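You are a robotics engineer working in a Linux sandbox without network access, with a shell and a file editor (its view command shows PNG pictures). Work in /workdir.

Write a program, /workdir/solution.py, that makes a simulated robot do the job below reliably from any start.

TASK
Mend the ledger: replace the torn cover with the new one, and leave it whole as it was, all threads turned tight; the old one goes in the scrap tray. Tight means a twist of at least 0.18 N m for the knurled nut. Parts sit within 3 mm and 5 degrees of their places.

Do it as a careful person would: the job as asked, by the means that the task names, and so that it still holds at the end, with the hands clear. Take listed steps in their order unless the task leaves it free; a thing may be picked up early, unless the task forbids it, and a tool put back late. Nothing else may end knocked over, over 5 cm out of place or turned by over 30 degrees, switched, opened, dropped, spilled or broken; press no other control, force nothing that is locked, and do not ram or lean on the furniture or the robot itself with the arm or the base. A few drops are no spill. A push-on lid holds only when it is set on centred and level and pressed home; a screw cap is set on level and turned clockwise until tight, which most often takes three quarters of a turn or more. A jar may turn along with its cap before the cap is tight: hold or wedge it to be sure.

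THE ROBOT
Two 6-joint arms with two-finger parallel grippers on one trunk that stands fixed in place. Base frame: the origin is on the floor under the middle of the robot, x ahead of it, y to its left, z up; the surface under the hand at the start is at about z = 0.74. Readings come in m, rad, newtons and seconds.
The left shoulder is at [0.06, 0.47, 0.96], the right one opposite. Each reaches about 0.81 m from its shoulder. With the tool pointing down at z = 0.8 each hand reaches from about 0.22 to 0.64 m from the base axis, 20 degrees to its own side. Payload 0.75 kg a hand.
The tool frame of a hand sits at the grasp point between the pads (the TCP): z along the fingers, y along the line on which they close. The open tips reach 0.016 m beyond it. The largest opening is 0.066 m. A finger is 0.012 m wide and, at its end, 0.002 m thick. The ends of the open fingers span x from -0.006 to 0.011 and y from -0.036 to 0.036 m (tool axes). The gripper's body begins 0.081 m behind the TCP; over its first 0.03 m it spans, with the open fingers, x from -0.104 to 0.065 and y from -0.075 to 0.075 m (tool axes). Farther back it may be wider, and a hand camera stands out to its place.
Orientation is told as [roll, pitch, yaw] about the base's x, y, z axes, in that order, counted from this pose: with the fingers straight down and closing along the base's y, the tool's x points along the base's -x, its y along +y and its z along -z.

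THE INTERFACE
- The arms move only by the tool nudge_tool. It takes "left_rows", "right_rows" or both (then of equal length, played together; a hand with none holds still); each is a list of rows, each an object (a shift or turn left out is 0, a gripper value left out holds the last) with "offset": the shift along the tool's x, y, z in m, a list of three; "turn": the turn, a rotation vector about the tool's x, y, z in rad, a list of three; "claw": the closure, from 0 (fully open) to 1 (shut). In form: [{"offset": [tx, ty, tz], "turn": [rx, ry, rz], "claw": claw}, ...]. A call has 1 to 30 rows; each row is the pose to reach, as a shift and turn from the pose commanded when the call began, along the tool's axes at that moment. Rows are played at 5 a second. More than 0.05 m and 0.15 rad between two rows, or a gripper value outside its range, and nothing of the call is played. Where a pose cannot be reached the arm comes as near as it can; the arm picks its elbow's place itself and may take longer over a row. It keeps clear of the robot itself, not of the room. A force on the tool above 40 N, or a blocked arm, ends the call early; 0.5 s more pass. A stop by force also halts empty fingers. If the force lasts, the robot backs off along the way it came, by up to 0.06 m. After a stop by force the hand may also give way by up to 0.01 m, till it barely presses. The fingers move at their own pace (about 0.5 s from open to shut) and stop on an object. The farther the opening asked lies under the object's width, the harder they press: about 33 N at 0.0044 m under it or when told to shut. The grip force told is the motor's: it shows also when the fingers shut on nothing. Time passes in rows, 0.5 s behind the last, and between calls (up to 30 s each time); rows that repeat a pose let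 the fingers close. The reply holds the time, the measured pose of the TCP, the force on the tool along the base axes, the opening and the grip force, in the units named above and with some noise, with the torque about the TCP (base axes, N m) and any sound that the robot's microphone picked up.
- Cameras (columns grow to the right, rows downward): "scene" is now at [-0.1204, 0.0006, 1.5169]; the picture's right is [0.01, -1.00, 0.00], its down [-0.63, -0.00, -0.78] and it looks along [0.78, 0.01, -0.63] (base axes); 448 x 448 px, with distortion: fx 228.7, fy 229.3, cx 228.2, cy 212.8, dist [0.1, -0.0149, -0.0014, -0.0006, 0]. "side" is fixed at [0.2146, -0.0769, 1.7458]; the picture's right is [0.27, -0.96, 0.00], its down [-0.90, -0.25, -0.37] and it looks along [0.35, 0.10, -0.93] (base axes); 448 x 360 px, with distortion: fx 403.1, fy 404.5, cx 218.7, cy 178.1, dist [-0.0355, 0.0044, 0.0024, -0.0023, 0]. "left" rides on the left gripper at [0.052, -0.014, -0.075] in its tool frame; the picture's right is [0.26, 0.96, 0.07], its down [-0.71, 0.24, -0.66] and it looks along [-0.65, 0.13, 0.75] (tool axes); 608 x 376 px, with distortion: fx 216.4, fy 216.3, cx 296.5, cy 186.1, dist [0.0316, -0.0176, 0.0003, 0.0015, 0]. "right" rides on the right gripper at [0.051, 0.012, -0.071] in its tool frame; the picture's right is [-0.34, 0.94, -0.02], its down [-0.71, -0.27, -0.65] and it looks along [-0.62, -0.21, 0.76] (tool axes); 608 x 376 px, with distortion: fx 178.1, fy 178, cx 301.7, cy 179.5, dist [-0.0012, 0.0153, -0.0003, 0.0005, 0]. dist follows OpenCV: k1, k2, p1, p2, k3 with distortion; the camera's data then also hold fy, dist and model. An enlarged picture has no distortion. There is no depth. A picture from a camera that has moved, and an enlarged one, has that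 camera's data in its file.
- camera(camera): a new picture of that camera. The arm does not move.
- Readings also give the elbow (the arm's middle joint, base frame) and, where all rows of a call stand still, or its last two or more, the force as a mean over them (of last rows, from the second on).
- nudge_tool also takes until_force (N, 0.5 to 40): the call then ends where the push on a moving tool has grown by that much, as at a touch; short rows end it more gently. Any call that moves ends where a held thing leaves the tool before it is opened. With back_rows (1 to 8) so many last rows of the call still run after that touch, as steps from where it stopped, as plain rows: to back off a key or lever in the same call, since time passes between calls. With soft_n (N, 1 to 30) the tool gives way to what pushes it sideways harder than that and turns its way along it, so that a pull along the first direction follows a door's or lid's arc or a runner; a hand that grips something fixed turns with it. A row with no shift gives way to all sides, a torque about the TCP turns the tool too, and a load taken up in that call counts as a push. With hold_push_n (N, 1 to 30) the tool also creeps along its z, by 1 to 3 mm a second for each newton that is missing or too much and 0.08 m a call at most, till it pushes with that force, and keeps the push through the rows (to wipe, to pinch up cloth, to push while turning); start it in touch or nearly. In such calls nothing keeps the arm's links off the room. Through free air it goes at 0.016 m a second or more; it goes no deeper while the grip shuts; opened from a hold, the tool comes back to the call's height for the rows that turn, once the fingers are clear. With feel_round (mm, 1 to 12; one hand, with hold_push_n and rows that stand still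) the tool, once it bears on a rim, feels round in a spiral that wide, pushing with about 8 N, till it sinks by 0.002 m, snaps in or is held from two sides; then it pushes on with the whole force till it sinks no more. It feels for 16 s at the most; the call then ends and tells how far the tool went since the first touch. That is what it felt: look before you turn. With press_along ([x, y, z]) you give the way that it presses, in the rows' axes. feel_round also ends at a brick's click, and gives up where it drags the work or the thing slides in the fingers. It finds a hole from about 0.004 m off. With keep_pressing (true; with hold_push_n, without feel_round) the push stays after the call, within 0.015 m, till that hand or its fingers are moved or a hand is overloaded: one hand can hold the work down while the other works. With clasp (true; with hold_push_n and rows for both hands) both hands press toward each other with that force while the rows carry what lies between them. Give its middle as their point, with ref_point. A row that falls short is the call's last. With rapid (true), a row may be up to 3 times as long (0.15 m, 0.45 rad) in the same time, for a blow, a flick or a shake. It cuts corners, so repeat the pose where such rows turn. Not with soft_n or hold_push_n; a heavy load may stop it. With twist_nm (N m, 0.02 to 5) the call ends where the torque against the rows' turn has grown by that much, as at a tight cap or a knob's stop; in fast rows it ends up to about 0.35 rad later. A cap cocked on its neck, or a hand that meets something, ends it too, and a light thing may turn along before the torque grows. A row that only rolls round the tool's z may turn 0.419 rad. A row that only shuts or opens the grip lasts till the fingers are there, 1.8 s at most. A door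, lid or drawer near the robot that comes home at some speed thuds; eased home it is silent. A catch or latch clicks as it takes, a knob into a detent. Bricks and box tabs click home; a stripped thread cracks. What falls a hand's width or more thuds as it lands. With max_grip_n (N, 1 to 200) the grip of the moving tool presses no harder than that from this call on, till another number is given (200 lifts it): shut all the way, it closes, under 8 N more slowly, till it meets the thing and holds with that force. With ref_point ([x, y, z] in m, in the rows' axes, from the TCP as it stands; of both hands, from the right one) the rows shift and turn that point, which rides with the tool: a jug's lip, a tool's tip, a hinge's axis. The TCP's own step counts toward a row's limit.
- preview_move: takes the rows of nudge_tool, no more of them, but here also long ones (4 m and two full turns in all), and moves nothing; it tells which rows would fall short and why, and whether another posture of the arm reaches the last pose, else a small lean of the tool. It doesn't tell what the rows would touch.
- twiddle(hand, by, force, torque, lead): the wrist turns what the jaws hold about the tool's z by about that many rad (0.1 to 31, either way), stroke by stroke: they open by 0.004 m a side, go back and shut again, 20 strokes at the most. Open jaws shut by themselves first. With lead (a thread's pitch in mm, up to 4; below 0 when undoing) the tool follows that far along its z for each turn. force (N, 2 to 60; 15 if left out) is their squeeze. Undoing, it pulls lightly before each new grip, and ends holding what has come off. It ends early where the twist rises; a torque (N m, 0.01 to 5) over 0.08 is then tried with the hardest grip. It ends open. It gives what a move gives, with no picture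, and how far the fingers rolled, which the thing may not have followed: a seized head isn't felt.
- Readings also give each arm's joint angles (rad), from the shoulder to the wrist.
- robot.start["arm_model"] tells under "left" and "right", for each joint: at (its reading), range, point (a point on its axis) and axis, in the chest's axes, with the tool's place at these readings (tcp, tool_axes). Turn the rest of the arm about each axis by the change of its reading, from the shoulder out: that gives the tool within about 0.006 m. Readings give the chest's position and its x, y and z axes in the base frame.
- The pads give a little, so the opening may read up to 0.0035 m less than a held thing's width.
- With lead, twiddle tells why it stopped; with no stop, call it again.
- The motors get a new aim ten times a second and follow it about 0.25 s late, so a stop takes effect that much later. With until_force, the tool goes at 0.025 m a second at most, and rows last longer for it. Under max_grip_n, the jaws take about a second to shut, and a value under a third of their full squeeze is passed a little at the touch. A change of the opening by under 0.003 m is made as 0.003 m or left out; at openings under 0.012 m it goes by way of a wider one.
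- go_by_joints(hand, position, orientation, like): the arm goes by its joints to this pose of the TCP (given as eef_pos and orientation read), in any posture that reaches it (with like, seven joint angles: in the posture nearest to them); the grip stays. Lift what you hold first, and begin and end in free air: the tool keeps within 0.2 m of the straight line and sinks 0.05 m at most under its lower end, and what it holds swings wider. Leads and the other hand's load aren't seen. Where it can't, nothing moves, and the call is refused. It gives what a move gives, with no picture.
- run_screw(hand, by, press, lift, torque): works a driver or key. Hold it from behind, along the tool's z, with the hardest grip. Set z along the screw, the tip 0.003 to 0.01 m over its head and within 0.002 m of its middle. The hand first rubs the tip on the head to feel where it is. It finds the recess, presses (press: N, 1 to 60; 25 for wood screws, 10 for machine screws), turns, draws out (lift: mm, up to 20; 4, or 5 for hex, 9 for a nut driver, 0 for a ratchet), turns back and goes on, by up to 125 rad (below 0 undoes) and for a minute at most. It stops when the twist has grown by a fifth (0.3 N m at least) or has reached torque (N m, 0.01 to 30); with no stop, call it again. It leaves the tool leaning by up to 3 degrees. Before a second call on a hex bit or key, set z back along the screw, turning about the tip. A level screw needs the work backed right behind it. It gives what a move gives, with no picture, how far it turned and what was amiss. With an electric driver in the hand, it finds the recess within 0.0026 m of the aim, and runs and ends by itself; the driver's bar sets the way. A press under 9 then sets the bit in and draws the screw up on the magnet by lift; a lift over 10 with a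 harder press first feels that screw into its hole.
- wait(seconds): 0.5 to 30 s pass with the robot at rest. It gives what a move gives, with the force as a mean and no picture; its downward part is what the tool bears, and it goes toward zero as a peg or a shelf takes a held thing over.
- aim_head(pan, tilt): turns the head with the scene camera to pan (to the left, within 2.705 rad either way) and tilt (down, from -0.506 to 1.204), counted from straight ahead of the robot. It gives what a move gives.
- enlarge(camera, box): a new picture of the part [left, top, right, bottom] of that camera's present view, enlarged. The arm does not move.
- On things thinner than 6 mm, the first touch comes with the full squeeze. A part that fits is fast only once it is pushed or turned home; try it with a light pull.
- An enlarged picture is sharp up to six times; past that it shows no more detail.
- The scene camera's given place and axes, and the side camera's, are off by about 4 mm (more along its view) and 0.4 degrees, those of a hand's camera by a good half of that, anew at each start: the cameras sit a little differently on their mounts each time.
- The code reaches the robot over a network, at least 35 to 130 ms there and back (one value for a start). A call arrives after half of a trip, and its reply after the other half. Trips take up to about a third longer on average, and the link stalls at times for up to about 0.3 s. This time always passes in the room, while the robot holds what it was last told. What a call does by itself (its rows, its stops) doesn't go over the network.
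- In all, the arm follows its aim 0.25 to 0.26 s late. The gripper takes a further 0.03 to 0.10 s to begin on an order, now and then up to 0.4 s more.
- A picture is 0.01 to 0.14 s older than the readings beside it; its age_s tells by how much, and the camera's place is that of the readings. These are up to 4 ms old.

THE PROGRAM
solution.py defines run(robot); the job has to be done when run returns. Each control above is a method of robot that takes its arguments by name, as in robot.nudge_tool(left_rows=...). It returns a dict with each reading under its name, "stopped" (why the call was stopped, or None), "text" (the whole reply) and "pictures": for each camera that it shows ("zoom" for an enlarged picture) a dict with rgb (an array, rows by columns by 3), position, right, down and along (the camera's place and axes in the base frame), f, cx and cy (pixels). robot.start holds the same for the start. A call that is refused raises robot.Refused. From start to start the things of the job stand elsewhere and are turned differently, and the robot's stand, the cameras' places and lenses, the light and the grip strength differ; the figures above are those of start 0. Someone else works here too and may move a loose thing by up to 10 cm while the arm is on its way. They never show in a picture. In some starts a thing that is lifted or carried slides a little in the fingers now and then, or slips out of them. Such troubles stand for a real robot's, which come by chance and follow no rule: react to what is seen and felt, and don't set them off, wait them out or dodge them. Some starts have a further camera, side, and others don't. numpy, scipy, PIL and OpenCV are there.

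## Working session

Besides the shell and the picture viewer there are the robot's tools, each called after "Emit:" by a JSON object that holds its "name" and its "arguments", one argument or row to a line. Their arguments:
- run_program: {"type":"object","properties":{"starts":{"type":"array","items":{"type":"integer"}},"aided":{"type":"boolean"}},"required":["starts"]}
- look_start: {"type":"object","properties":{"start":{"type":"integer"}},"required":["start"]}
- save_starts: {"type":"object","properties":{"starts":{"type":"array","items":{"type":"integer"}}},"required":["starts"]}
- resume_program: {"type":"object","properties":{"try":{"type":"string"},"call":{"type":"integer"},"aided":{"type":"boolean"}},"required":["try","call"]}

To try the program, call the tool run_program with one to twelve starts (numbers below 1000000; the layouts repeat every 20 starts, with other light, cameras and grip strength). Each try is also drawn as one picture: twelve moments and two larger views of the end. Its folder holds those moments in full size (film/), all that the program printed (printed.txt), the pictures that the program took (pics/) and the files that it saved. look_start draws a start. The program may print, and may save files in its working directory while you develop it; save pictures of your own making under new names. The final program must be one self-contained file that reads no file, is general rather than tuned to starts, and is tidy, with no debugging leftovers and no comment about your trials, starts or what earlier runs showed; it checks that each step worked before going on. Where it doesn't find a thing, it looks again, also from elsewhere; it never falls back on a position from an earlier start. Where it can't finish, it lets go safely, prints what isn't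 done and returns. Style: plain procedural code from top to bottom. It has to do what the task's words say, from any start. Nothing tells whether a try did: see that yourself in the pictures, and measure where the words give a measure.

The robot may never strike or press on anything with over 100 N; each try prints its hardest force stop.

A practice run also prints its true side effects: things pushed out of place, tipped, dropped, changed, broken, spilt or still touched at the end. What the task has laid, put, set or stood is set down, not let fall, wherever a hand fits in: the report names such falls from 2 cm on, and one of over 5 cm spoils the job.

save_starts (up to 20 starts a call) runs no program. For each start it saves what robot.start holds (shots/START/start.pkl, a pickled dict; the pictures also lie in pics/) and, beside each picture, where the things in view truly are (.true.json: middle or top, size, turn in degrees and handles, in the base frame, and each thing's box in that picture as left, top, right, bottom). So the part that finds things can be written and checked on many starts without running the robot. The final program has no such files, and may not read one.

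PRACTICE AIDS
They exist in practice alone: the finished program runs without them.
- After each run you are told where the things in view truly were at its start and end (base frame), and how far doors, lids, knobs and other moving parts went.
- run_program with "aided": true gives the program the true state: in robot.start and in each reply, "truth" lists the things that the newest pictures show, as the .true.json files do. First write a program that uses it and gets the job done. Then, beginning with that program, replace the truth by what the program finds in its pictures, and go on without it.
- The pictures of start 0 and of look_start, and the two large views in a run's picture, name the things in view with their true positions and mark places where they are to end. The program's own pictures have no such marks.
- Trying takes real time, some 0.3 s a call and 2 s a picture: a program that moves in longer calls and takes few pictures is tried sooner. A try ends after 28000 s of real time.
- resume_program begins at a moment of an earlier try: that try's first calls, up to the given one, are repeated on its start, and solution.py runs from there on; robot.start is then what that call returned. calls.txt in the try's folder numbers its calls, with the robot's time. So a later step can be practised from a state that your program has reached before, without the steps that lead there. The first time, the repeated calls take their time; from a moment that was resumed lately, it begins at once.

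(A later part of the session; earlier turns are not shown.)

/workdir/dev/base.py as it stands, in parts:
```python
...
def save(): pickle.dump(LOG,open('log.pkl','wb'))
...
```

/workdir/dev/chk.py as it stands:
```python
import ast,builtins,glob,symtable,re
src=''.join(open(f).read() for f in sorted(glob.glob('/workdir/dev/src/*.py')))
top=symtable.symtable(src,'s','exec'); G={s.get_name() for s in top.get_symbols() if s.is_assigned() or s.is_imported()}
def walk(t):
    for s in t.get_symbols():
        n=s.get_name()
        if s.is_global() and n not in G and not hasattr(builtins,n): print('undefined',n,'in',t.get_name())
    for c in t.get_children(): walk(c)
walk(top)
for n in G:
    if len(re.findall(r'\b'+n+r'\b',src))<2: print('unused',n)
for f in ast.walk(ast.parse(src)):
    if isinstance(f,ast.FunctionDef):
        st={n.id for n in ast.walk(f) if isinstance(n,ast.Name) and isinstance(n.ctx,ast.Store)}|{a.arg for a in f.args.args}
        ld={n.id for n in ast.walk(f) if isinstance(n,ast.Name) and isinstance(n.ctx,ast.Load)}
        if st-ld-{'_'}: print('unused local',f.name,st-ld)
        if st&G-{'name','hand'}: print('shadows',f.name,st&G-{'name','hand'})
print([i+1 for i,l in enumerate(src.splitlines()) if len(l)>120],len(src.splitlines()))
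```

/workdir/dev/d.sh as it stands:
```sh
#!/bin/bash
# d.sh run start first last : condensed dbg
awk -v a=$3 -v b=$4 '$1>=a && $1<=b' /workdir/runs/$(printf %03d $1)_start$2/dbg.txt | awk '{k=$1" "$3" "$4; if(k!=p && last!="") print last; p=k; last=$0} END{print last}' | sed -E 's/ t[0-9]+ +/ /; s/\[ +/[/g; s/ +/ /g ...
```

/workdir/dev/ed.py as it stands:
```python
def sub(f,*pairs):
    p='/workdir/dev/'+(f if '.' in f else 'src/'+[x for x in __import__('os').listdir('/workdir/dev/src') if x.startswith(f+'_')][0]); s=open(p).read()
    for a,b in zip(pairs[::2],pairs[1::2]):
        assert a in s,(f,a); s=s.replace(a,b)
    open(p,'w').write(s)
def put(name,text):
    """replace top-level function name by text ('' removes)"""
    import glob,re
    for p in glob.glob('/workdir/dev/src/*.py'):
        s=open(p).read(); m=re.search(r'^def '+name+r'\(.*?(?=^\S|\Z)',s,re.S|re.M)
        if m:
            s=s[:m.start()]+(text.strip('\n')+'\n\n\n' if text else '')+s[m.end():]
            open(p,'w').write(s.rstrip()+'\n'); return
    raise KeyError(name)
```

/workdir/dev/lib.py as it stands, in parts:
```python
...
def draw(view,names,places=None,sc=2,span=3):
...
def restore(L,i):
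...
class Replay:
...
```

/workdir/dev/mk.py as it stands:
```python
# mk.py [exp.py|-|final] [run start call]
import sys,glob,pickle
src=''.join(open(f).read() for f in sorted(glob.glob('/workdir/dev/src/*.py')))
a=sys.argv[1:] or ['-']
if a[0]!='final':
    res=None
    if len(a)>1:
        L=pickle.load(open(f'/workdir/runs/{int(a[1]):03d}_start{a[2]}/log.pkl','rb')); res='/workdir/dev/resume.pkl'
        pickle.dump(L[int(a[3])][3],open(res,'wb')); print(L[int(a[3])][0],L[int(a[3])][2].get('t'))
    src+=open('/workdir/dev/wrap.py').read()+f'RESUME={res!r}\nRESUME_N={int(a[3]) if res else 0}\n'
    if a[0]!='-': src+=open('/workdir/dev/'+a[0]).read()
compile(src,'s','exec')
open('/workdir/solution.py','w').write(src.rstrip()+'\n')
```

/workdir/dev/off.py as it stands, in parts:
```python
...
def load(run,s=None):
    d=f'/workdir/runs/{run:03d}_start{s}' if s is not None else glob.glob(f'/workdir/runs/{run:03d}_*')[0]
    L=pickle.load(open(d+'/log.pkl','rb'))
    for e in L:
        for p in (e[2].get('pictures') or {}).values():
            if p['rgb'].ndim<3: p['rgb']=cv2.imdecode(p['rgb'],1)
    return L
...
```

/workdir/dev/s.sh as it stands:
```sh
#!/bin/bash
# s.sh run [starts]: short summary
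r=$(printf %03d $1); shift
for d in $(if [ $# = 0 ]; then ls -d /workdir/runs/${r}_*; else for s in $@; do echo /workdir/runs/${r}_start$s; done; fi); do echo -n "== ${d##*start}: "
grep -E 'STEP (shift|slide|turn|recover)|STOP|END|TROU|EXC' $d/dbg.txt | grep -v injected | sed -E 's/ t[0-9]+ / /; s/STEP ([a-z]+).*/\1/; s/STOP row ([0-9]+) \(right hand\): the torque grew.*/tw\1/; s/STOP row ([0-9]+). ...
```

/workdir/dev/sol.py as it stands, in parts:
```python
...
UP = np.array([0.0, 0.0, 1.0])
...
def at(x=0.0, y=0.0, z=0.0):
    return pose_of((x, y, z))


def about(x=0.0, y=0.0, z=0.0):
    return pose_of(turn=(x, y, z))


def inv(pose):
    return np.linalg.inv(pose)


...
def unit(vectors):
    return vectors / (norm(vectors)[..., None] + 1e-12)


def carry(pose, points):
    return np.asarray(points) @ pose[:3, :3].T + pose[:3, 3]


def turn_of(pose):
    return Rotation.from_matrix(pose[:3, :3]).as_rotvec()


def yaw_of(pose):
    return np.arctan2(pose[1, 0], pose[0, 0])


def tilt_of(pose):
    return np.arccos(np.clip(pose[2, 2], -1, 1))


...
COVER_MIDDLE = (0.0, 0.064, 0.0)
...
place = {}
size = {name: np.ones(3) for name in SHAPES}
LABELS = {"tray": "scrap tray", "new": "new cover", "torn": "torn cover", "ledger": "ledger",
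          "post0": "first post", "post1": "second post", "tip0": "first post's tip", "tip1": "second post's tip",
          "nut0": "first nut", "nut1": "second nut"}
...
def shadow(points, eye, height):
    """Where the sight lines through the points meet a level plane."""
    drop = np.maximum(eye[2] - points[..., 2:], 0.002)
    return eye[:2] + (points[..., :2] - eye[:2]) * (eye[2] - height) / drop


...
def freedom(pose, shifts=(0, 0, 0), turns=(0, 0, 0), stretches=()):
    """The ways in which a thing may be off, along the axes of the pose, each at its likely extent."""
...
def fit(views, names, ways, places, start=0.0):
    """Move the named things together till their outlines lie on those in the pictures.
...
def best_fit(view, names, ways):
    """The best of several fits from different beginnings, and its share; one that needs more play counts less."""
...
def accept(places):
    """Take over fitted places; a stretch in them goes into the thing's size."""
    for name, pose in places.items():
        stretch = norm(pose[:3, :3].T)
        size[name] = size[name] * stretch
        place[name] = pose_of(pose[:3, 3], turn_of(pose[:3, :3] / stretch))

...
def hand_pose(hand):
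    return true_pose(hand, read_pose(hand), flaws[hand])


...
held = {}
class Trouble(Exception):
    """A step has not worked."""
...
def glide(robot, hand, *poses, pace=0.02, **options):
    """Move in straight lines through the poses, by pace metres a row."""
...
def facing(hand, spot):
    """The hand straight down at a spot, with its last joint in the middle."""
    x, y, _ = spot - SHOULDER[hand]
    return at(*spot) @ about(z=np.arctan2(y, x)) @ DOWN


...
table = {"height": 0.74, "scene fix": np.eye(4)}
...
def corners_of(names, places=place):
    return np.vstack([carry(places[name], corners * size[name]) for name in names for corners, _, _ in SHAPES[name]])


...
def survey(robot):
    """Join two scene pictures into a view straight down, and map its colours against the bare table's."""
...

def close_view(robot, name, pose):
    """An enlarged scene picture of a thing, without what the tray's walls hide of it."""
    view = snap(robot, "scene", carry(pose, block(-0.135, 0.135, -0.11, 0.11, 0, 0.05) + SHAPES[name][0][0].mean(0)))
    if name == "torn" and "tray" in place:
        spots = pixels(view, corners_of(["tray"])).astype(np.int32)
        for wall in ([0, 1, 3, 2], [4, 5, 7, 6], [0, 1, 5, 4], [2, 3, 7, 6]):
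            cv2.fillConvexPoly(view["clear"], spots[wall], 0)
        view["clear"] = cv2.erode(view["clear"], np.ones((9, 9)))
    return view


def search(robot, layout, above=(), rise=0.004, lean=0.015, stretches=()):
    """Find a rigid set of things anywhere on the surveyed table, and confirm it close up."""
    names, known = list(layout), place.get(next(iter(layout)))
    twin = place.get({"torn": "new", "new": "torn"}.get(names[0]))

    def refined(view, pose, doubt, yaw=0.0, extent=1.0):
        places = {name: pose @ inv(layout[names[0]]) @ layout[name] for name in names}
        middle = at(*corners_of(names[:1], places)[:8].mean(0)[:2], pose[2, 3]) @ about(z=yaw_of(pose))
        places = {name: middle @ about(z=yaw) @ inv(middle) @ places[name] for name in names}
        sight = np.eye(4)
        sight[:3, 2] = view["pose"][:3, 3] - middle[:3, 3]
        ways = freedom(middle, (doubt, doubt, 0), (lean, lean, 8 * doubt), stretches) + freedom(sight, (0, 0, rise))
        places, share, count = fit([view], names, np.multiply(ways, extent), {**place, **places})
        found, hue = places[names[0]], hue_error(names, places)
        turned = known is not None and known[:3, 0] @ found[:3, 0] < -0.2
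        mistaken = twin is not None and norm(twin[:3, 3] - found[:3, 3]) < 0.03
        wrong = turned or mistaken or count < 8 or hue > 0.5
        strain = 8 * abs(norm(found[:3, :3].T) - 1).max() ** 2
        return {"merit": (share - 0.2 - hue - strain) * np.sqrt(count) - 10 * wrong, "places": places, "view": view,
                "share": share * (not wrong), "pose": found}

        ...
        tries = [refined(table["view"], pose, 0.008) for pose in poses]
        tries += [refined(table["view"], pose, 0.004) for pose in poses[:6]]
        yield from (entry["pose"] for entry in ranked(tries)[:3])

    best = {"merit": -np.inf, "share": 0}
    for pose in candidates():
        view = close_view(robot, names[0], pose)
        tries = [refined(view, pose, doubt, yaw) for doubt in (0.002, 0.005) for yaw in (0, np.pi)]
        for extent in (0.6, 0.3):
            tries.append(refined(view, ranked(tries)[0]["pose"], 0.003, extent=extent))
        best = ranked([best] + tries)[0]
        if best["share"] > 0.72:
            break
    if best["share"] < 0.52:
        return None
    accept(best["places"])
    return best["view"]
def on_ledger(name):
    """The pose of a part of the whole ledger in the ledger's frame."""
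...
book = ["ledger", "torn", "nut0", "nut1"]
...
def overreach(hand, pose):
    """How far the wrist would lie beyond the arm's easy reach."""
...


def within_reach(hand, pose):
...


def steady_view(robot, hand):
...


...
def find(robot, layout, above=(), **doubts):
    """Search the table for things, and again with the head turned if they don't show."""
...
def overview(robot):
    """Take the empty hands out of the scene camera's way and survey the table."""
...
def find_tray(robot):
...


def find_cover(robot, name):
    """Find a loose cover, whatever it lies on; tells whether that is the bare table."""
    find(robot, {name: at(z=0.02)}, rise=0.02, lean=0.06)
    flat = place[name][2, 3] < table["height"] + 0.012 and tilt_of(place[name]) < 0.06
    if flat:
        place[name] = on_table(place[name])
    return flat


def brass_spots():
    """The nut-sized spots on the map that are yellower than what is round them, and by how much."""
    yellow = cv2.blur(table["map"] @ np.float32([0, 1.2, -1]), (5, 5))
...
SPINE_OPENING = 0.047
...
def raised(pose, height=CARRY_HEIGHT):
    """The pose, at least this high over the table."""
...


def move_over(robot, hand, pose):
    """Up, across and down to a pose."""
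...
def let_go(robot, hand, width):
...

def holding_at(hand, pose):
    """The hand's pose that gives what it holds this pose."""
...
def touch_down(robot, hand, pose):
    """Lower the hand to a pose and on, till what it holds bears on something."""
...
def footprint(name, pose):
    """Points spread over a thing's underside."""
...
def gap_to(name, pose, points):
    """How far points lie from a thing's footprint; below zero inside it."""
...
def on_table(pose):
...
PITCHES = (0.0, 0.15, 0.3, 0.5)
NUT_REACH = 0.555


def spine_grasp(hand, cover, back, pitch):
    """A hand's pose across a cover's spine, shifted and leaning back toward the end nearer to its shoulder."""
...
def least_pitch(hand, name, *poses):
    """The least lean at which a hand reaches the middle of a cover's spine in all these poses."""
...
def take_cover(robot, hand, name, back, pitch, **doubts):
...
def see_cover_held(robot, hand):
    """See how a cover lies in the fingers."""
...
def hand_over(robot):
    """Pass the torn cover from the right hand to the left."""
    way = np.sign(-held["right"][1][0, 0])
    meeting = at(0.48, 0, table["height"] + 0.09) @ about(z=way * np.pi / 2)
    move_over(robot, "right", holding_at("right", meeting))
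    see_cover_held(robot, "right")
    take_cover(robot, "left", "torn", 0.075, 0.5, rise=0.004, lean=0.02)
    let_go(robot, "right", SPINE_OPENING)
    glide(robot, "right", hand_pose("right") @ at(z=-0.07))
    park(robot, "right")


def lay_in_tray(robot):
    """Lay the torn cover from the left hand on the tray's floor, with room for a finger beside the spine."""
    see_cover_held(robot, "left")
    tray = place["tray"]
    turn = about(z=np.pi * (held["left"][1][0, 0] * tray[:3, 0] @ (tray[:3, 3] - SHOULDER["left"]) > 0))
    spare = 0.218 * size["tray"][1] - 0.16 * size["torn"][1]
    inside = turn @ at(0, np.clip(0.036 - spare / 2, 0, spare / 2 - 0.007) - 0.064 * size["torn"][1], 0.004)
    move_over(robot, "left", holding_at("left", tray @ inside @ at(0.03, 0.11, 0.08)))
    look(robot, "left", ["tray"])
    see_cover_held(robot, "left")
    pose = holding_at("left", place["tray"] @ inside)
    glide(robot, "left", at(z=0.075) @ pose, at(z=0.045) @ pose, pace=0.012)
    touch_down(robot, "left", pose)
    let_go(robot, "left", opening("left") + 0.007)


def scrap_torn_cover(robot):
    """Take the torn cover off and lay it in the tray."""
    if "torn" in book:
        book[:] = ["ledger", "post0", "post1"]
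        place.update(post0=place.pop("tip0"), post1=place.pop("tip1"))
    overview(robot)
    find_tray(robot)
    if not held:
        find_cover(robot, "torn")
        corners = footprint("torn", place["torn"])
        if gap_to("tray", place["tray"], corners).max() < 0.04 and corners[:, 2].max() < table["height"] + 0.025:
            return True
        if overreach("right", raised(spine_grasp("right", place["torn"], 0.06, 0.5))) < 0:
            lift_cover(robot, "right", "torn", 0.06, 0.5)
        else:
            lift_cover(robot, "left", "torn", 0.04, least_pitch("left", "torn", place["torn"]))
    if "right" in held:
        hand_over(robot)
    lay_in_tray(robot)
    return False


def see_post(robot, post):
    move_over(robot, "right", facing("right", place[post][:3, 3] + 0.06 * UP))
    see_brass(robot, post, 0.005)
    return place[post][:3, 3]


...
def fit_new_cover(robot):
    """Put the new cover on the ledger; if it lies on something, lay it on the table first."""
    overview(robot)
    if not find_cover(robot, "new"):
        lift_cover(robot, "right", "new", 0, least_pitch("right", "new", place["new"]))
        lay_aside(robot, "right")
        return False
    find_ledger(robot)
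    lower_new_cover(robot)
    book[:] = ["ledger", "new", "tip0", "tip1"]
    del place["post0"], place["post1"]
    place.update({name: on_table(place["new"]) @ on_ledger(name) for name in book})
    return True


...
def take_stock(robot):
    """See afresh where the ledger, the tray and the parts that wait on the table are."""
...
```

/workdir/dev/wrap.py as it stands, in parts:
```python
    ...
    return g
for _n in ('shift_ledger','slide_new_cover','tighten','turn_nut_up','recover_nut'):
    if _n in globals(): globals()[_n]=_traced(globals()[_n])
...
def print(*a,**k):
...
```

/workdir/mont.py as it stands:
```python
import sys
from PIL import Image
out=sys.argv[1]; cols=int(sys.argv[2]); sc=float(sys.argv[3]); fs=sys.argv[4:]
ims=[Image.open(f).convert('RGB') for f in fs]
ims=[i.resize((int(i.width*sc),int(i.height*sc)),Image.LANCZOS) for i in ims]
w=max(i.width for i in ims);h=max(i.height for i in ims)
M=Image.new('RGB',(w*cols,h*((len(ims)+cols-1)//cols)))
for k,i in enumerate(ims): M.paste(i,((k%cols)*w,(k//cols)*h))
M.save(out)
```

```bash
cd /workdir/dev && python v.py 44 52 304 318 . | grep -v TRUE | cut -c1-120; ./d.sh 44 52 300 320; cd ../runs/044_start52/fits; ls | awk '$0>"0300" && $0<"0360"' | tr '\n' ' '; python /workdir/mont.py /workdir/pics/a.png 2 0.9 $(ls | awk '$0>"0303" && $0<"0320"')
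```

```text
304 move_over>glide r [318.4 -80.1 879.4] F [-3 -8  2] Mz 0.02 w 46.8 
307 take_cover>glide r [356.2 -88.4 801.7] F [-2 -3  4] Mz 0.01 w 46.8 
308 settle>creep r [359.6 -87.9 800.6] F [ 0 -3  4] Mz -0.01 w 46.8 
309 grip>set_opening r [358.8 -87.7 800.5] F [ 0 -1  1] Mz 0.14 w 31.1 
310 lift_cover>glide r [355.9 -91.3 829.2] F [  4   8 -13] Mz -0.2 w 31.1 
313 lift_cover>glide r [348.7 -95.9 842.9] F [  6  12 -13] Mz 0.11 w 31.1 
316 move_over>glide r [466.6 -79.6 853.8] F [-8 -5  0] Mz -0.66 w 31.1 
317 move_over>glide r [479.  -71.5 854. ] F [-10  -5  -1] Mz -0.64 w 31.1 
300 fit tray 0.93 178 d [0. 0. 0.] [0. 0. -0.] -> [505.4 237. 739. ] -7.2 0.0
301 fit torn 0.79 156 d [3.2 0.1 -3.6] [-0.1 -0.5 -0.1] -> [404.4 -103.3 790.5] -14.3 2.8
306 fit torn 0.61 99 d [11.7 1.3 -14.6] [-1.8 -1. -1.3] -> [415.3 -105. 775.4] -15.6 3.2
312 fit torn 0.79 99 d [1.8 2.5 -13.2] [2.3 6.1 0.6] -> [413.6 -107.7 792. ] -15.7 8.9
315 fit torn 0.72 99 d [-2.9 -0.1 -12.1] [-0.5 10.5 0.1] -> [407.2 -113.4 800.6] -16.3 11.6
319 fit torn 0.50 99 d [6.7 -0.8 14.7] [-1.6 -3.5 0.2] -> [479.9 3.4 837.5] 89.9 3.0
0300_tray.jpg 0301_torn.jpg 0306_torn.jpg 0312_torn.jpg 0315_torn.jpg 0319_torn.jpg 0324_torn.jpg 0337_tray.jpg 0338_tray.jpg 0349_tray.jpg 0350_torn.jpg 0351_torn.jpg 0356_torn.jpg 
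```

View /workdir/pics/a.png

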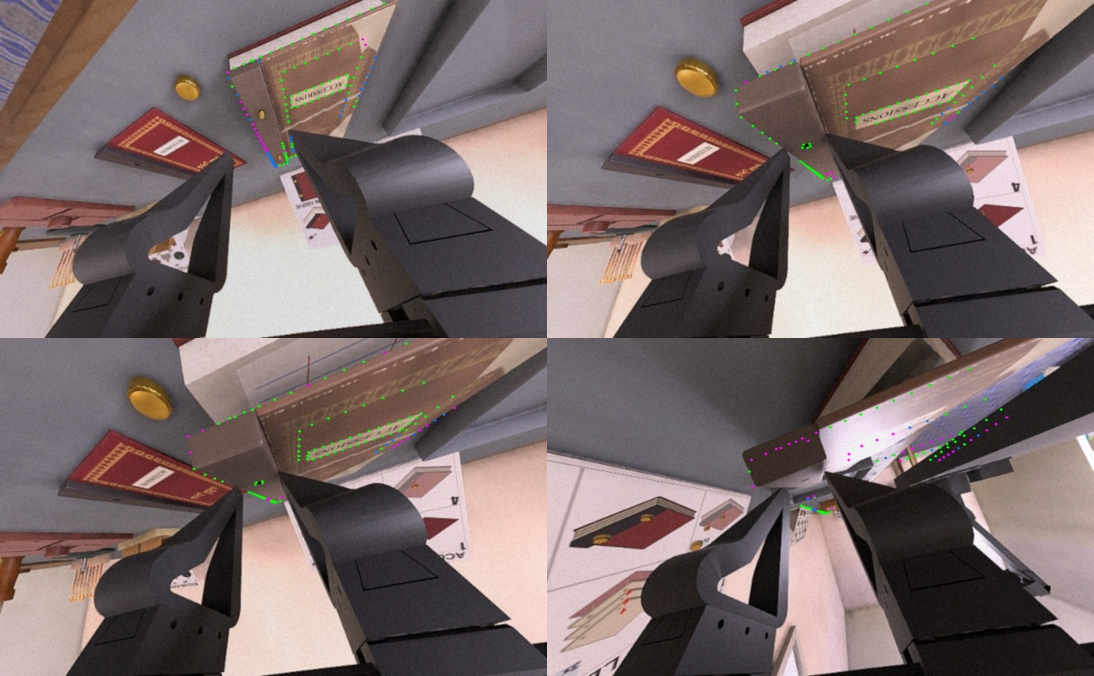

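```bash
cd /workdir/dev && ./d.sh 44 52 349 392;  ./d.sh 44 55 40 90 | cut -c1-140;  ./d.sh 44 55 262 326; cd ../runs/044_start52/fits; python /workdir/mont.py /workdir/pics/a.png 3 0.85 0351_torn.jpg 0356_torn.jpg 0374_torn.jpg $(ls ../../044_start55/fits/*tray* | awk -F/ '$NF>"0305" && $NF<"0326"' | head -3)
```

```text
349 fit tray 0.93 176 d [-0. -0. 0.] [0. 0. -0.] -> [501. 287.8 740.8] -7.1 0.0
350 fit torn 0.45 198 d [-0.2 0.6 0.7] [-0. 0.2 -0.2] -> [461.9 -4.7 775.5] 83.4 3.2
351 fit torn 0.73 61 d [-0.1 0.3 0.4] [0. 0.2 -0.1] -> [498.6 -0.5 731.9] 83.5 6.9
356 fit torn 0.33 99 d [3.2 -9.5 8.7] [-0.5 -1.8 -2.5] -> [509.4 1.8 739.3] 80.8 6.3
356 TROUBLE the torn cover isn't where it was attempt>scrap_torn_cover>lift_cover>take_cover>look
359 STEP scrap_torn_cover
366 fit tray 0.93 176 d [0. -0. 0.] [0. 0. 0.] -> [501.1 287.8 740.8] -7.1 0.0
367 fit torn 0.67 59 d [-0.2 0.3 0.3] [0.1 0.2 -0.1] -> [506.6 1.5 722.4] 83.4 6.0
368 fit torn 0.65 148 d [0. -0. 0.] [0. -0. -0.] -> [392.2 -231.1 754.9] 175.4 7.7
369 fit torn 0.70 61 d [-0.1 0.3 0.4] [0. 0.2 -0. ] -> [497.7 -0.2 732.9] 83.5 7.0
374 fit torn 0.18 99 d [2.5 -11.3 20. ] [-1.5 -2.9 -2.9] -> [511.8 1.3 750.9] 80.3 5.5
374 TROUBLE the torn cover isn't where it was attempt>scrap_torn_cover>lift_cover>take_cover>look
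377 STEP scrap_torn_cover
384 fit tray 0.93 176 d [-0. -0. 0.] [0. 0. -0.] -> [501.1 287.8 740.8] -7.1 0.0
385 fit torn 0.72 61 d [0.2 0.1 0.5] [0. 0.3 0.1] -> [498.5 0.2 731.5] 83.4 6.8
390 fit torn 0.09 99 d [-1.8 -7.3 24.8] [0.2 0.1 -4.3] -> [508.4 -2.6 755.2] 79.1 7.1
390 TROUBLE the torn cover isn't where it was attempt>scrap_torn_cover>lift_cover>take_cover>look
41 cal right [0.88 0.82 0.86 0.86 0.71 0.66 0.77 0.77 0.78 0.75 0.78] [0.16 0.13 0.18 0.24 0.16 0.19 0.13 0.18 0.2 0.19 0.18] 
41 fit ledger+ 0.88 207 d [5.7 3.8 -9. ] [-0. 0. -0.] -> [413.4 -203.1 731.2] -51.3 2.1
41 STEP ready_left
48 fit tray 0.95 200 d [-0. 0. 0.] [0. 0. -0.] -> [509.2 177.5 735.4] -12.0 0.0
81 cal left [0.99 0.92 0.84 0.96 1. 0.83 0.84 0.96 0.93 0.96 0.89] [0.16 0.31 0.26 0.17 0.17 0.2 0.19 0.29 0.15 0.13 0.25] 
81 STEP make_room
88 fit ledger+ 0.88 199 d [-0. -0.1 0.1] [-0. 0. -0.] -> [407.5 -200.5 739.1] -51.5 1.8
89 fit tray 0.95 205 d [-0. 0. 0.] [0. 0. -0.] -> [510.7 178. 733.5] -11.9 0.0
90 fit new 0.74 195 d [0. -0. -0.1] [0. 0. -0.] -> [420.7 -352.1 734.4] -13.6 0.0
90 STEP slide_new_cover (0.0, 0.0)
266 fit ledger+ 0.91 195 d [-0. -0. 0.] [-0. 0. -0.] -> [400.9 -199.6 736.3] -52.7 0.8
267 fit tray 0.95 205 d [0. 0. 0.] [0. 0. -0.] -> [510.7 178. 733.5] -11.9 0.0
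268 fit new 0.80 225 d [0. 0. 0.] [0. 0. -0.] -> [380.1 -441.2 735.1] -13.4 0.0
268 STEP scrap_torn_cover
275 fit tray 0.95 205 d [-0. -0. 0.] [0. 0. 0.] -> [510.7 178. 733.5] -11.9 0.0
276 fit torn 0.88 132 d [-0. 0. 0.] [0.1 -0. 0. ] -> [401. -199.2 766.2] -52.6 0.7
281 fit torn 0.77 99 d [1.2 -0.1 0.1] [0.4 -1. 0.2] -> [401.7 -200.3 766.3] -52.4 0.7
287 fit torn 0.75 99 d [-1.4 -0.6 0.7] [0.5 1.7 -0.5] -> [398.8 -201.8 802.8] -52.6 0.8
290 fit torn 0.76 99 d [1.2 -0.2 -3.1] [-0.2 -2.6 0.1] -> [399.9 -204.8 814.3] -52.6 2.8
293 fit torn 0.67 99 d [-1. 0.6 1. ] [0.5 1. -0.2] -> [479.4 -1.9 821.7] -90.2 0.2
298 fit torn 0.81 99 d [-0.2 -0.4 0.8] [-0.6 0.5 0.4] -> [479.1 -1.7 822.4] -89.7 0.9
307 fit torn 0.82 99 d [0.4 0.2 -0.6] [-0. -0.2 -0.1] -> [479.7 -1.7 821.2] -89.8 0.8
310 fit tray 0.00 99 d [0. 0. 0.] [0. 0. -0.] -> [510.7 178. 733.5] -11.9 0.0
310 TROUBLE the scrap tray isn't where it was attempt>scrap_torn_cover>lay_in_tray>look
313 STEP scrap_torn_cover
319 fit tray 0.93 170 d [-0. 0. 0.] [0. 0. -0.] -> [510.7 178.2 733.5] -11.9 0.0
321 fit torn 0.86 99 d [0.2 0.5 0.1] [0.1 0. 0.2] -> [544.9 225. 824.3] -11.2 1.6
324 fit tray 0.00 99 d [0. 0. 0.] [0. 0. 0.] -> [510.7 178.2 733.5] -11.9 0.0
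324 TROUBLE the scrap tray isn't where it was attempt>scrap_torn_cover>lay_in_tray>look
```

View /workdir/pics/a.png

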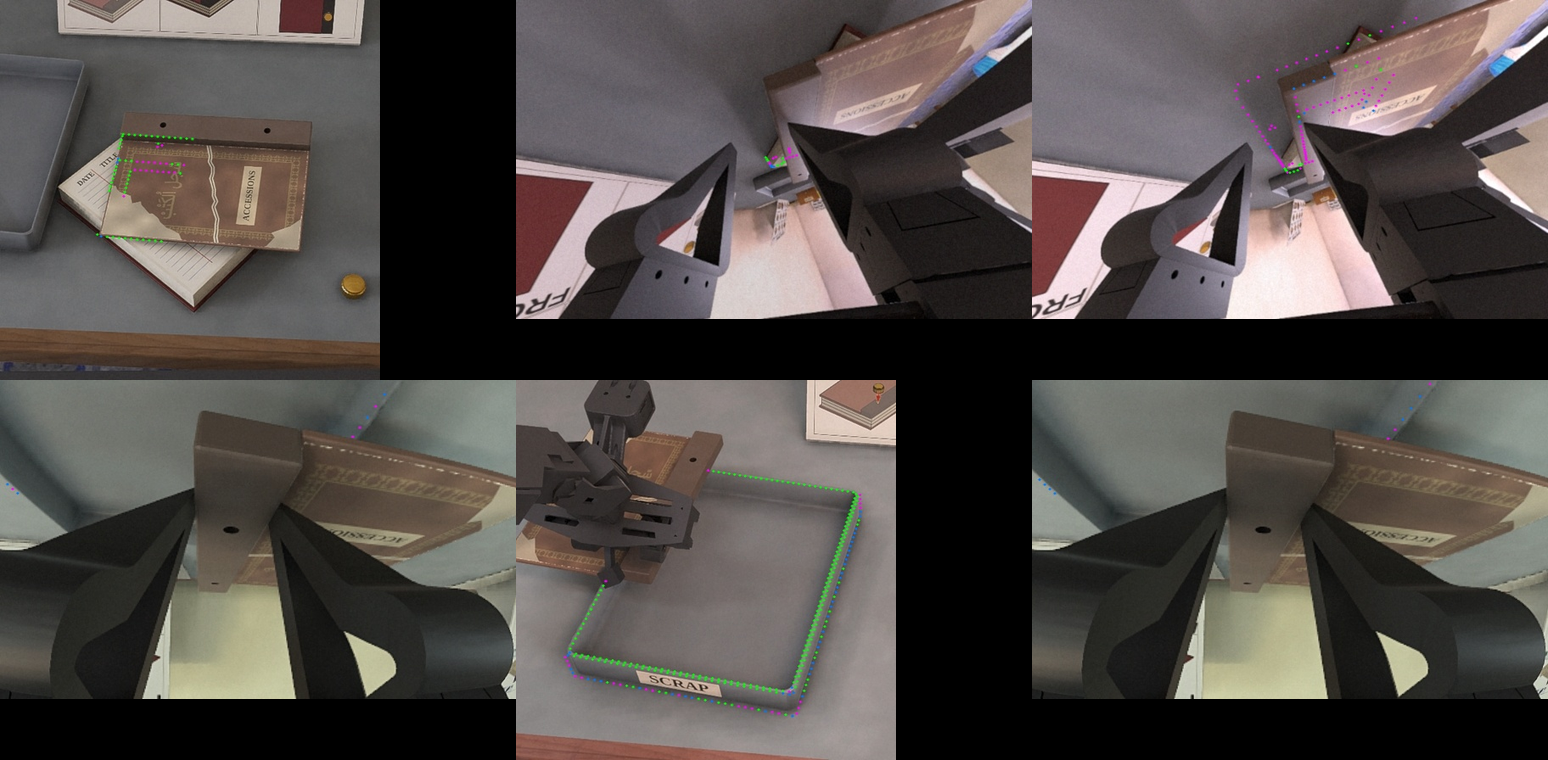

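```bash
cd /workdir/dev && cat > t20.py <<'E'
from lib import *
for d in sorted(glob.glob('/workdir/runs/04[234]_*')+glob.glob('/workdir/runs/03[14]_*')):
    r,s=int(d.split('/')[-1][:3]),int(d.split('start')[1]); L=pickle.load(open(d+'/log.pkl','rb'))
    i=min(i for i,e in enumerate(L) if e[0]=='camera' and 'lay_in_tray>look' in e[2].get('who',''))
    restore(L,i-1); P=place['tray']; C=place['torn']; restore(L,i); D=(place['tray']-P)[:3,3]@C[:3,:3]
    print(s,(D[:2]*1e3).round().astype(int),round(np.degrees(turn_of(inv(P)@place['tray'])[2]),1),int(np.sign(held['left'][1][0,0])),end=' | ')
E
python t20.py; echo; python v.py 44 59 360 367 . | cut -c1-130;  python v.py 44 59 404 411 . | cut -c1-130; python v.py 44 56 257 263 . | cut -c1-130
```

```text
10 [1 0] 0.0 1 | 11 [ 1 -2] 0.1 1 | 13 [-1 -1] 0.1 1 | 14 [1 0] 0.1 1 | 2 [1 1] 0.1 1 | 7 [-1 -3] 0.3 1 | 8 [-3 -1] -0.2 1 | 9 [-4 -1] -0.3 1 | 14 [ 0 -2] -0.1 1 | 15 [ 0 -3] 0.4 1 | 16 [ 0 -1] 0.2 1 | 17 [-1 -2] 0.3 1 | 18 [-1 -3] 0.0 1 | 19 [ 2 -1] 0.6 1 | 4 [6 3] 0.4 1 | 5 [0 0] 0.4 1 | 41 [ 1 -2] 0.4 1 | 42 [2 2] 0.2 1 | 44 [4 2] 0.3 1 | 45 [-2  1] 0.3 1 | 46 [-1 -1] 0.1 1 | 47 [-2 -3] 0.1 1 | 48 [0 0] 0.2 1 | 49 [ 1 -1] 0.3 1 | 50 [0 1] -0.1 1 | 51 [0 0] -0.0 1 | 51 [-2  0] -0.1 1 | 52 [-3 -2] 0.2 1 | 53 [0 0] 0.4 1 | 54 [2 2] 0.2 1 | 55 [0 0] -0.0 -1 | 56 [ 0 -2] 0.6 1 | 57 [-4 -7] -0.4 1 | 58 [-3 -6] -0.0 1 | 59 [ 0 -2] 0.2 1 | 60 [-3 -4] -0.2 1 | 
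360 move_over>travel r [ 599.9 -312.9  875.3] F [-17  -6  -1] Mz 0.13 w 47.1 
    360 TRUE back [ 377   17  772 -116    0] new  [ 580 -249  752  -83    0] knur [ 346 -138  751    0    0] knur [ 398 -211  751 
361 move_over>glide r [ 600.  -309.8  831.9] F [3 0 3] Mz -0.05 w 47.1 
364 take_cover>glide r [ 595.7 -312.8  763.8] F [ 2 -1  4] Mz 0.04 w 47.1 
    364 TRUE new  [ 533 -310  752  -80    0]
365 settle>creep r [ 596.9 -311.4  761.6] F [-6 -2  2] Mz -0.06 w 47.1 
366 grip>set_opening r [ 597.2 -311.5  761.5] F [ 2  2 -1] Mz 0.01 w 0.0 
367 let_go>set_opening l [ 279.6  515.9 1035.3] F [ 0 -2  1] Mz 0.1 w 47.1 
404 settle>creep r [356.2 -38.5 825.8] F [ 5  8 -4] Mz 0.1 w 32.2 
    404 TRUE back [ 377   17  772 -116    0] new  [ 378   17  813 -116    0] knur [ 346 -138  751    0    0] knur [ 398 -211  751 
405 settle>creep r [355.8 -40.9 825.8] F [ 0  1 -5] Mz -0.1 w 32.2 
406 settle>creep r [356.2 -38.8 825.8] F [ 6 10 -5] Mz 0.1 w 32.2 
407 settle>creep r [356.5 -38.8 825.7] F [ 7 12 -5] Mz -0.09 w 32.2 
408 circle_down>creep r [356.7 -39.  817.5] F [-2 -4  0] Mz 0.06 w 32.2 
    408 TRUE new  [ 379   17  804 -116    1]
409 lower_new_cover>creep r [357.  -37.6 809.8] F [4 6 0] Mz 0.02 w 0.0 STOP
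    409 TRUE back [ 379   20  772 -116    0] new  [ 379   21  783 -116    0]
410 let_go>set_opening l [ 279.8  516.3 1035.2] F [2 2 4] Mz -0.13 w 47.1 
411 let_go>set_opening r [356.8 -37.7 809.8] F [ 3  4 -1] Mz 0.03 w 46.8 
257 is_fast>creep r [ 489.1 -128.8  811.7] F [-4 -4  2] Mz 0.03 w 27.6 
    257 TRUE back [ 445  -48  776 -107    0] new  [ 443 -271  754  -96    0] knur [ 330 -393  754    0    0] knur [ 489 -131  809 
258 wind_up>spin r [ 490.2 -129.9  812.6] F [4 4 0] Mz 0.16 w 43.7 
261 settle>creep r [ 492.  -130.2  812.7] F [-6 -4  2] Mz -0.01 w 43.7 
262 stroke>spin r [ 498.5 -134.7  811.3] F [9 6 0] Mz 0.12 w 0.0 STOP
    262 TRUE back [ 436  -46  776 -109    0] knur [ 477 -130  809    0    0] torn [ 437  -46  787 -108    0]
263 let_go>set_opening l [ 282.9  516.4 1039.8] F [-4  1 -3] Mz -0.13 w 46.9 
```

```bash
cd /workdir/dev && cp -r src src_bak44 && python - <<'E'
from ed import *
put('look','''
def sees(robot, hand, names, doubt=0.004, rise=0.0005, lean=0.003, enough=0.47):
    """Tells whether things show near their known place in a new picture from the hand, and corrects that place."""
    middle = at(*corners_of(names).mean(0)) @ about(z=yaw_of(place[names[0]]))
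    places, share = best_fit(steady_view(robot, hand), names, freedom(middle, (doubt, doubt, rise), (lean, lean, 0.03)))
    if share > enough:
        accept(places)
    return share > enough


def look(robot, hand, names, **doubts):
    """Check and correct the place of things from a hand, if need be from a little farther off."""
    if not sees(robot, hand, names, **doubts):
        glide(robot, hand, within_reach(hand, hand_pose(hand) @ at(0.02, 0, -0.03)))
        if not sees(robot, hand, names, **doubts):
            raise Trouble(f"the {LABELS[names[0]]} isn't where it was")
''')
put('lift_cover','''
def lift_cover(robot, hand):
    """Lift the cover in a hand straight up and level it; if it catches on something, lay it back."""
    name, low = held[hand][0], hand_pose(hand)
    lying = place[name]
    glide(robot, hand, at(z=0.04) @ low, pace=0.005)
    see_cover_held(robot, hand)
    if tilt_of(inv(lying) @ place[name]) > 0.12:
        glide(robot, hand, at(z=0.003) @ low, pace=0.005)
        let_go(robot, hand, SPINE_OPENING)
        raise Trouble(f"the {LABELS[name]} catches on something")
    glide(robot, hand, holding_at(hand, at(z=0.085) @ on_table(place[name])), pace=0.008)
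    see_cover_held(robot, hand)


def fetch_torn_cover(robot):
    """Take the loose torn cover: by its middle if it may hang on a post, else near an end."""
    posts = np.array([place[post][:3, 3] for post in book[1:]])
    if gap_to("torn", place["torn"], posts).min() < 0.015:
        hand, grasp = "right", (0, least_pitch("right", "torn", place["torn"]))
    elif overreach("right", raised(spine_grasp("right", place["torn"], *END_GRASP))) < 0:
        hand, grasp = "right", END_GRASP
    else:
        hand, grasp = "left", (0.04, least_pitch("left", "torn", place["torn"]))
    take_cover(robot, hand, "torn", *grasp, **LOOSE)
    lift_cover(robot, hand)


def change_grasp(robot):
    """Lay the torn cover on the pages, clear of the posts, and take it near an end, which leaves the other free."""
    pose = holding_at("right", place["ledger"] @ on_ledger("torn") @ at(y=0.052))
    glide(robot, "right", at(z=0.05) @ pose, at(z=0.02) @ pose, pace=0.01)
    touch_down(robot, "right", pose)
    let_go(robot, "right", SPINE_OPENING)
    take_cover(robot, "right", "torn", *END_GRASP, rise=0.001, lean=0.01)
    lift_cover(robot, "right")
''')
put('scrap_torn_cover','''
def scrap_torn_cover(robot):
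    """Lift the torn cover off the posts by its middle, where it can't cock on them, and lay it in the tray."""
    if "torn" in book:
        take_stock(robot)
        take_cover(robot, "right", "torn", 0, least_pitch("right", "torn", place["torn"]))
        book[:] = ["ledger", "post0", "post1"]
        place.update(post0=place.pop("tip0"), post1=place.pop("tip1"))
        lift_cover(robot, "right")
    else:
        overview(robot)
        find_tray(robot)
    if not held:
        find_cover(robot, "torn")
        corners = footprint("torn", place["torn"])
        if gap_to("tray", place["tray"], corners).max() < 0.04 and corners[:, 2].max() < table["height"] + 0.025:
            return True
        fetch_torn_cover(robot)
    if "right" in held:
        hand_over(robot)
    lay_in_tray(robot)
    return False
''')
sub('k','NUT_REACH = 0.555\n','END_GRASP = (0.06, 0.5)\nLOOSE = {"doubt": 0.007, "rise": 0.007, "lean": 0.035}\nNUT_REACH = 0.555\n',
'''    way = np.sign(-held''','''    if abs(inv(held["right"][1])[0, 3]) < 0.045:
        change_grasp(robot)
    way = np.sign(-held''',
'''    look(robot, "left", ["tray"])
''','''    if not sees(robot, "left", ["tray"]):
        survey(robot)
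        find_tray(robot)
''',
'''        lift_cover(robot, "right", "new", 0, least_pitch("right", "new", place["new"]))
''','''        take_cover(robot, "right", "new", 0, least_pitch("right", "new", place["new"]), **LOOSE)
        lift_cover(robot, "right")
''',
'move_over(robot, "right", facing("right", place[post][:3, 3] + 0.06 * UP))','move_over(robot, "right", within_reach("right", facing("right", place[post][:3, 3] + 0.06 * UP)))')
sub('f','lean=0.015, stretches=()):','lean=0.015, stretches=(), topmost=False):',
'''.get(names[0]))
''','''.get(names[0]))
    around = {"tray": place["tray"]} if topmost else place
''','{**place, **places}','{**around, **places}','for extent in (0.6, 0.3):','for extent in (1.0, 0.8, 0.6, 0.3):')
sub('g','rise=0.02, lean=0.06)','rise=0.02, lean=0.08, topmost=True)')
E
python chk.py; cat > t21.py <<'E'
from lib import *
# replay all loose-cover searches on the first close view that shows the cover
import re
class Rep:
    def __init__(s,P): s.P=P
    def enlarge(s,camera,box):
        return min(s.P,key=lambda e:abs(np.subtract(e[1]['box'],box)).sum())[2]
for r,s in [(44,52),(44,51),(44,59),(43,51),(40,36),(40,30),(44,55),(44,57),(44,58),(44,60)][int(sys.argv[1])::2]:
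    L=load(r,s); n=0
    for i,e in enumerate(L):
        w=e[2].get('who','')
        if 'find_cover' in w and 'find_cover' not in L[i-1][2].get('who','') and n<5:
            j=max(k for k in range(i) if L[k][0]=='camera' and 'survey' in L[k][2]['who']); restore(L,j-1); survey(Replay(L,j)); restore(L,i-1); n+=1
            k=i
            while 'find_cover' in L[k][2].get('who',''): k+=1
            name='new' if 'fit_new' in w else 'torn'; T=[t for t in L[j][2]['truth'] if t['name']==name+' cover'][0]
            t=time.time(); ok=search(Rep([x for x in L[i:k] if 'close_view' in x[2]['who']]),{name:at(z=.02)},rise=.02,lean=.08,topmost=True); P=place[name]; restore(L,k-1)
            f=lambda P:f"{((carry(P,np.array([0,.064,.008])*size[name])-T['centre'])*1e3).round()} {np.degrees(tilt_of(P)):.1f}"
            print(r,s,i,name,'true tilt',T.get('tilt'),'| old',f(place[name]),'| new',f(P) if ok else 'FAIL',round(time.time()-t),flush=True)
E
export OMP_NUM_THREADS=1 OPENBLAS_NUM_THREADS=1; python t21.py 0 > /tmp/a0 & python t21.py 1 > /tmp/a1; wait; cat /tmp/a0 /tmp/a1
```

```text
unused run
[] 1911
44 52 301 torn true tilt 0 | old [-19.  -3.  19.] 2.8 | new [-16.  -3.  14.] 2.4 0
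44 52 350 torn true tilt 10 | old [ 19.   3. -50.] 6.9 | new [-5. -4.  2.] 10.4 2
44 52 367 torn true tilt 10 | old [ 18.   2. -50.] 7.0 | new [ 13.  -6. -22.] 14.0 2
44 52 385 torn true tilt 10 | old [ 19.   2. -51.] 6.8 | new [ 12.  -5. -21.] 13.9 2
44 52 402 torn true tilt 10 | old [-11.  -3. -10.] 10.6 | new [-4. -4. -0.] 10.6 2
44 59 288 torn true tilt 0 | old [ 8.  1. -7.] 0.1 | new [ 8.  1. -7.] 0.1 0
44 59 341 torn true tilt 0 | old [ 6. -1. -8.] 0.0 | new [ 6. -1. -6.] 0.1 0
44 59 348 new true tilt 0 | old [11.  2. -4.] 0.0 | new [11.  2. -9.] 0.3 0
44 59 377 new true tilt 0 | old [13.  2. -4.] 0.0 | new [ 13.   2. -10.] 0.4 3
44 59 419 new true tilt 0 | old [ 9.  1. -9.] 0.3 | new [ 9.  1. -9.] 0.3 0
40 36 490 torn true tilt 0 | old [ 25.   2. -22.] 1.6 | new [ 24.   2. -21.] 1.6 3
40 36 562 torn true tilt 0 | old [  9.   1. -13.] 0.0 | new [ 9.  1. -3.] 0.4 0
40 36 569 new true tilt 0 | old [16.  4. -8.] 0.0 | new [ 16.   4. -10.] 0.2 0
44 55 276 torn true tilt 0 | old [-12.   2.   6.] 0.8 | new [-11.   1.   6.] 0.7 0
44 58 280 torn true tilt 0 | old [-11.   4.  10.] 1.4 | new [-10.   4.   9.] 1.4 0
44 58 330 torn true tilt 0 | old [-4.  3. -0.] 0.0 | new [-4.  3.  2.] 0.4 0
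44 58 337 new true tilt 0 | old [-2. -0.  4.] 0.0 | new [-2. -0. -1.] 0.4 0
44 51 303 torn true tilt 0 | old [-2. -2. -2.] 0.7 | new [-1. -2. -2.] 0.6 0
44 51 329 torn true tilt 11 | old [ 2. -2. -7.] 11.4 | new [ 2. -2. -6.] 11.4 1
44 51 378 torn true tilt 0 | old [-1. -3. -8.] 0.0 | new [-1. -3. -4.] 0.4 0
44 51 385 new true tilt 0 | old [ 1. -3. -4.] 0.0 | new [ 1. -3. -4.] 0.4 0
43 51 335 torn true tilt 0 | old [-1. -2. -2.] 0.8 | new [-1. -2. -3.] 0.4 0
43 51 388 torn true tilt 0 | old [-2. -3. -8.] 0.0 | new [-2. -3. -4.] 0.4 0
43 51 425 torn true tilt 0 | old [-7. -6. -8.] 0.0 | new [-8. -7.  3.] 1.0 0
43 51 461 torn true tilt 0 | old [-1. -3. -8.] 0.0 | new [-1. -3. -5.] 0.8 3
43 51 501 torn true tilt 0 | old [-0. -3. -8.] 0.0 | new [ 0. -3. -5.] 0.8 4
40 30 658 torn true tilt 0 | old [-12.   7.   3.] 0.8 | new [-12.   7.   2.] 0.7 1
40 30 708 torn true tilt 0 | old [ 0.  6. -2.] 8.1 | new [ 0.  6. -2.] 8.2 0
40 30 715 new true tilt 0 | old [-10.   6.  -1.] 0.0 | new [-10.   6.   1.] 0.5 0
44 57 314 torn true tilt 0 | old [-3.  7.  4.] 0.3 | new [-3.  7.  4.] 0.4 0
44 57 364 torn true tilt 0 | old [-3.  6. -2.] 0.0 | new [-15.   2.  18.] 0.9 0
44 57 374 new true tilt 0 | old [1. 5. 2.] 0.0 | new [ 1.  5. -2.] 0.5 0
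44 60 310 torn true tilt 0 | old [12. -3. -3.] 0.2 | new [12. -3. -3.] 0.2 0
44 60 359 torn true tilt 0 | old [10. -5. -6.] 0.0 | new [11. -5. -1.] 0.2 0
44 60 366 new true tilt 0 | old [17. -6. -2.] 0.0 | new [17. -6. -8.] 0.4 0
```

```bash
cd /workdir/dev && cat > t22.py <<'E'
from lib import *
ims=[]
for r,s,i in [(44,57,364),(44,52,301),(40,36,490)]:
    L=load(r,s); j=max(k for k in range(i) if L[k][0]=='camera' and 'survey' in L[k][2]['who']); restore(L,j-1); survey(Replay(L,j)); restore(L,i-1)
    class R:
        def enlarge(s,**k): return L[i][2]
    v=search(R(),{'torn':at(z=.02)},rise=.02,lean=.08,topmost=True)
    ims.append(draw(v,['torn'],{n:place[n] for n in('torn','tray')},sc=2)[150:750,180:720])
    P=place['torn']; d=unit(v['pose'][:3,3]-carry(P,COVER_MIDDLE))
    print(s,[round(fit([v],['torn'],freedom(P,(.002,.002,0),(.01,.01,.01)),{'tray':place['tray'],'torn':at(*(k*d))@P})[1],2) for k in np.arange(-.03,.031,.01)])
Image.fromarray(np.hstack(ims)).save('/workdir/pics/a.png')
E
python t22.py
```

```text
57 [np.float64(0.54), np.float64(0.54), np.float64(0.67), np.float64(0.7), np.float64(0.7), np.float64(0.77), np.float64(0.81)]
52 [np.float64(0.63), np.float64(0.66), np.float64(0.77), np.float64(0.8), np.float64(0.72), np.float64(0.75), np.float64(0.76)]
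36 [np.float64(0.43), np.float64(0.46), np.float64(0.59), np.float64(0.61), np.float64(0.61), np.float64(0.6), np.float64(0.71)]
```

View /workdir/pics/a.png

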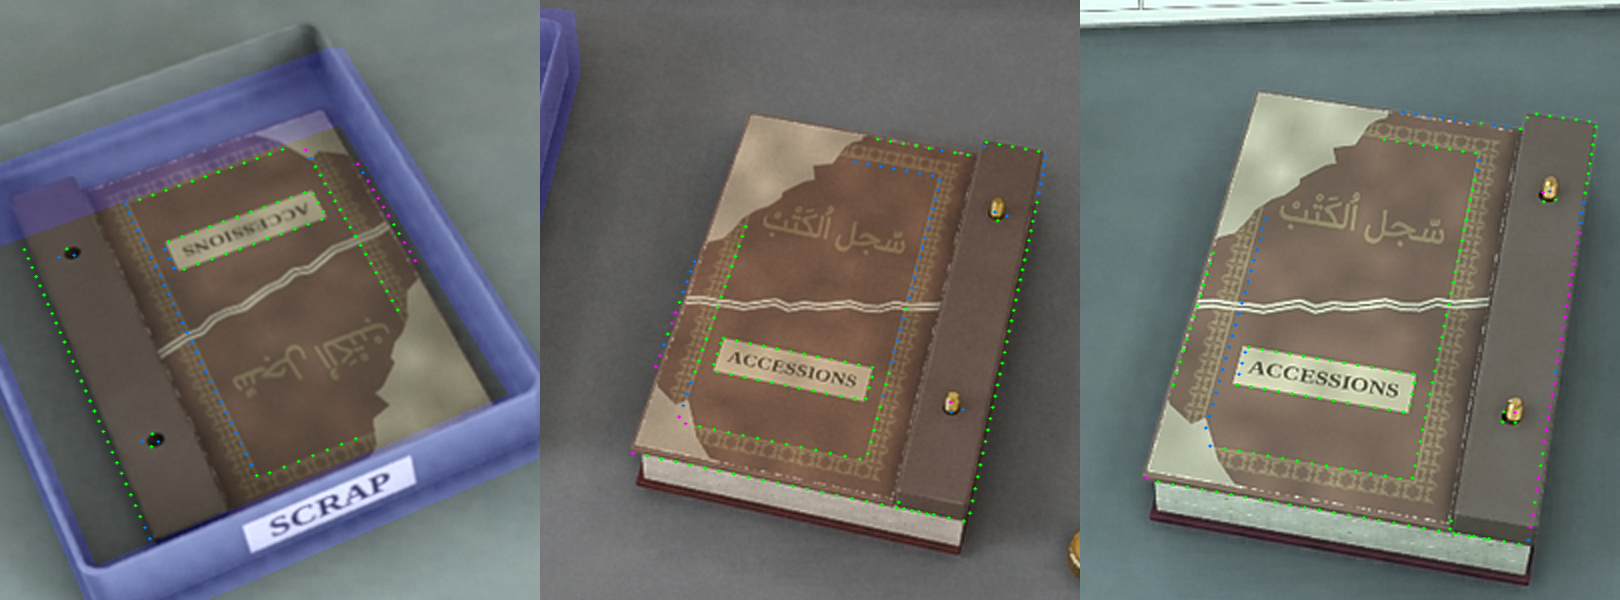

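```bash
cd /workdir/dev && python - <<'E'
from ed import *
put('find_cover','''
def find_cover(robot, name):
    """Find a loose cover, whatever it lies on; tells whether it lies flat on the table or on the tray's floor."""
    view = find(robot, {name: at(z=0.02)}, rise=0.02, lean=0.08, topmost=True)
    middle = carry(place[name], COVER_MIDDLE)
    highest = table["height"] + (0.035 if gap_to("ledger", place["ledger"], middle) > 0.02 else 0.008)
    if tilt_of(place[name]) > 0.06 or middle[2] > highest:
        return False
    place[name] = at(*shadow(middle, view["pose"][:3, 3], table["height"]) - middle[:2]) @ on_table(place[name])
    return True
''')
sub('k','''        find_cover(robot, "torn")
        corners = footprint("torn", place["torn"])
        if gap_to("tray", place["tray"], corners).max() < 0.04 and corners[:, 2].max() < table["height"] + 0.025:
''','''        if find_cover(robot, "torn") and gap_to("tray", place["tray"], footprint("torn", place["torn"])).max() < 0.04:
''')
sub('wrap.py',"'recover_nut'):","'recover_nut','fetch_torn_cover'):")
sub('s.sh','turn|recover','turn|recover|fetch')
E
python chk.py; python mk.py -
```

```text
unused run
[] 1911
```

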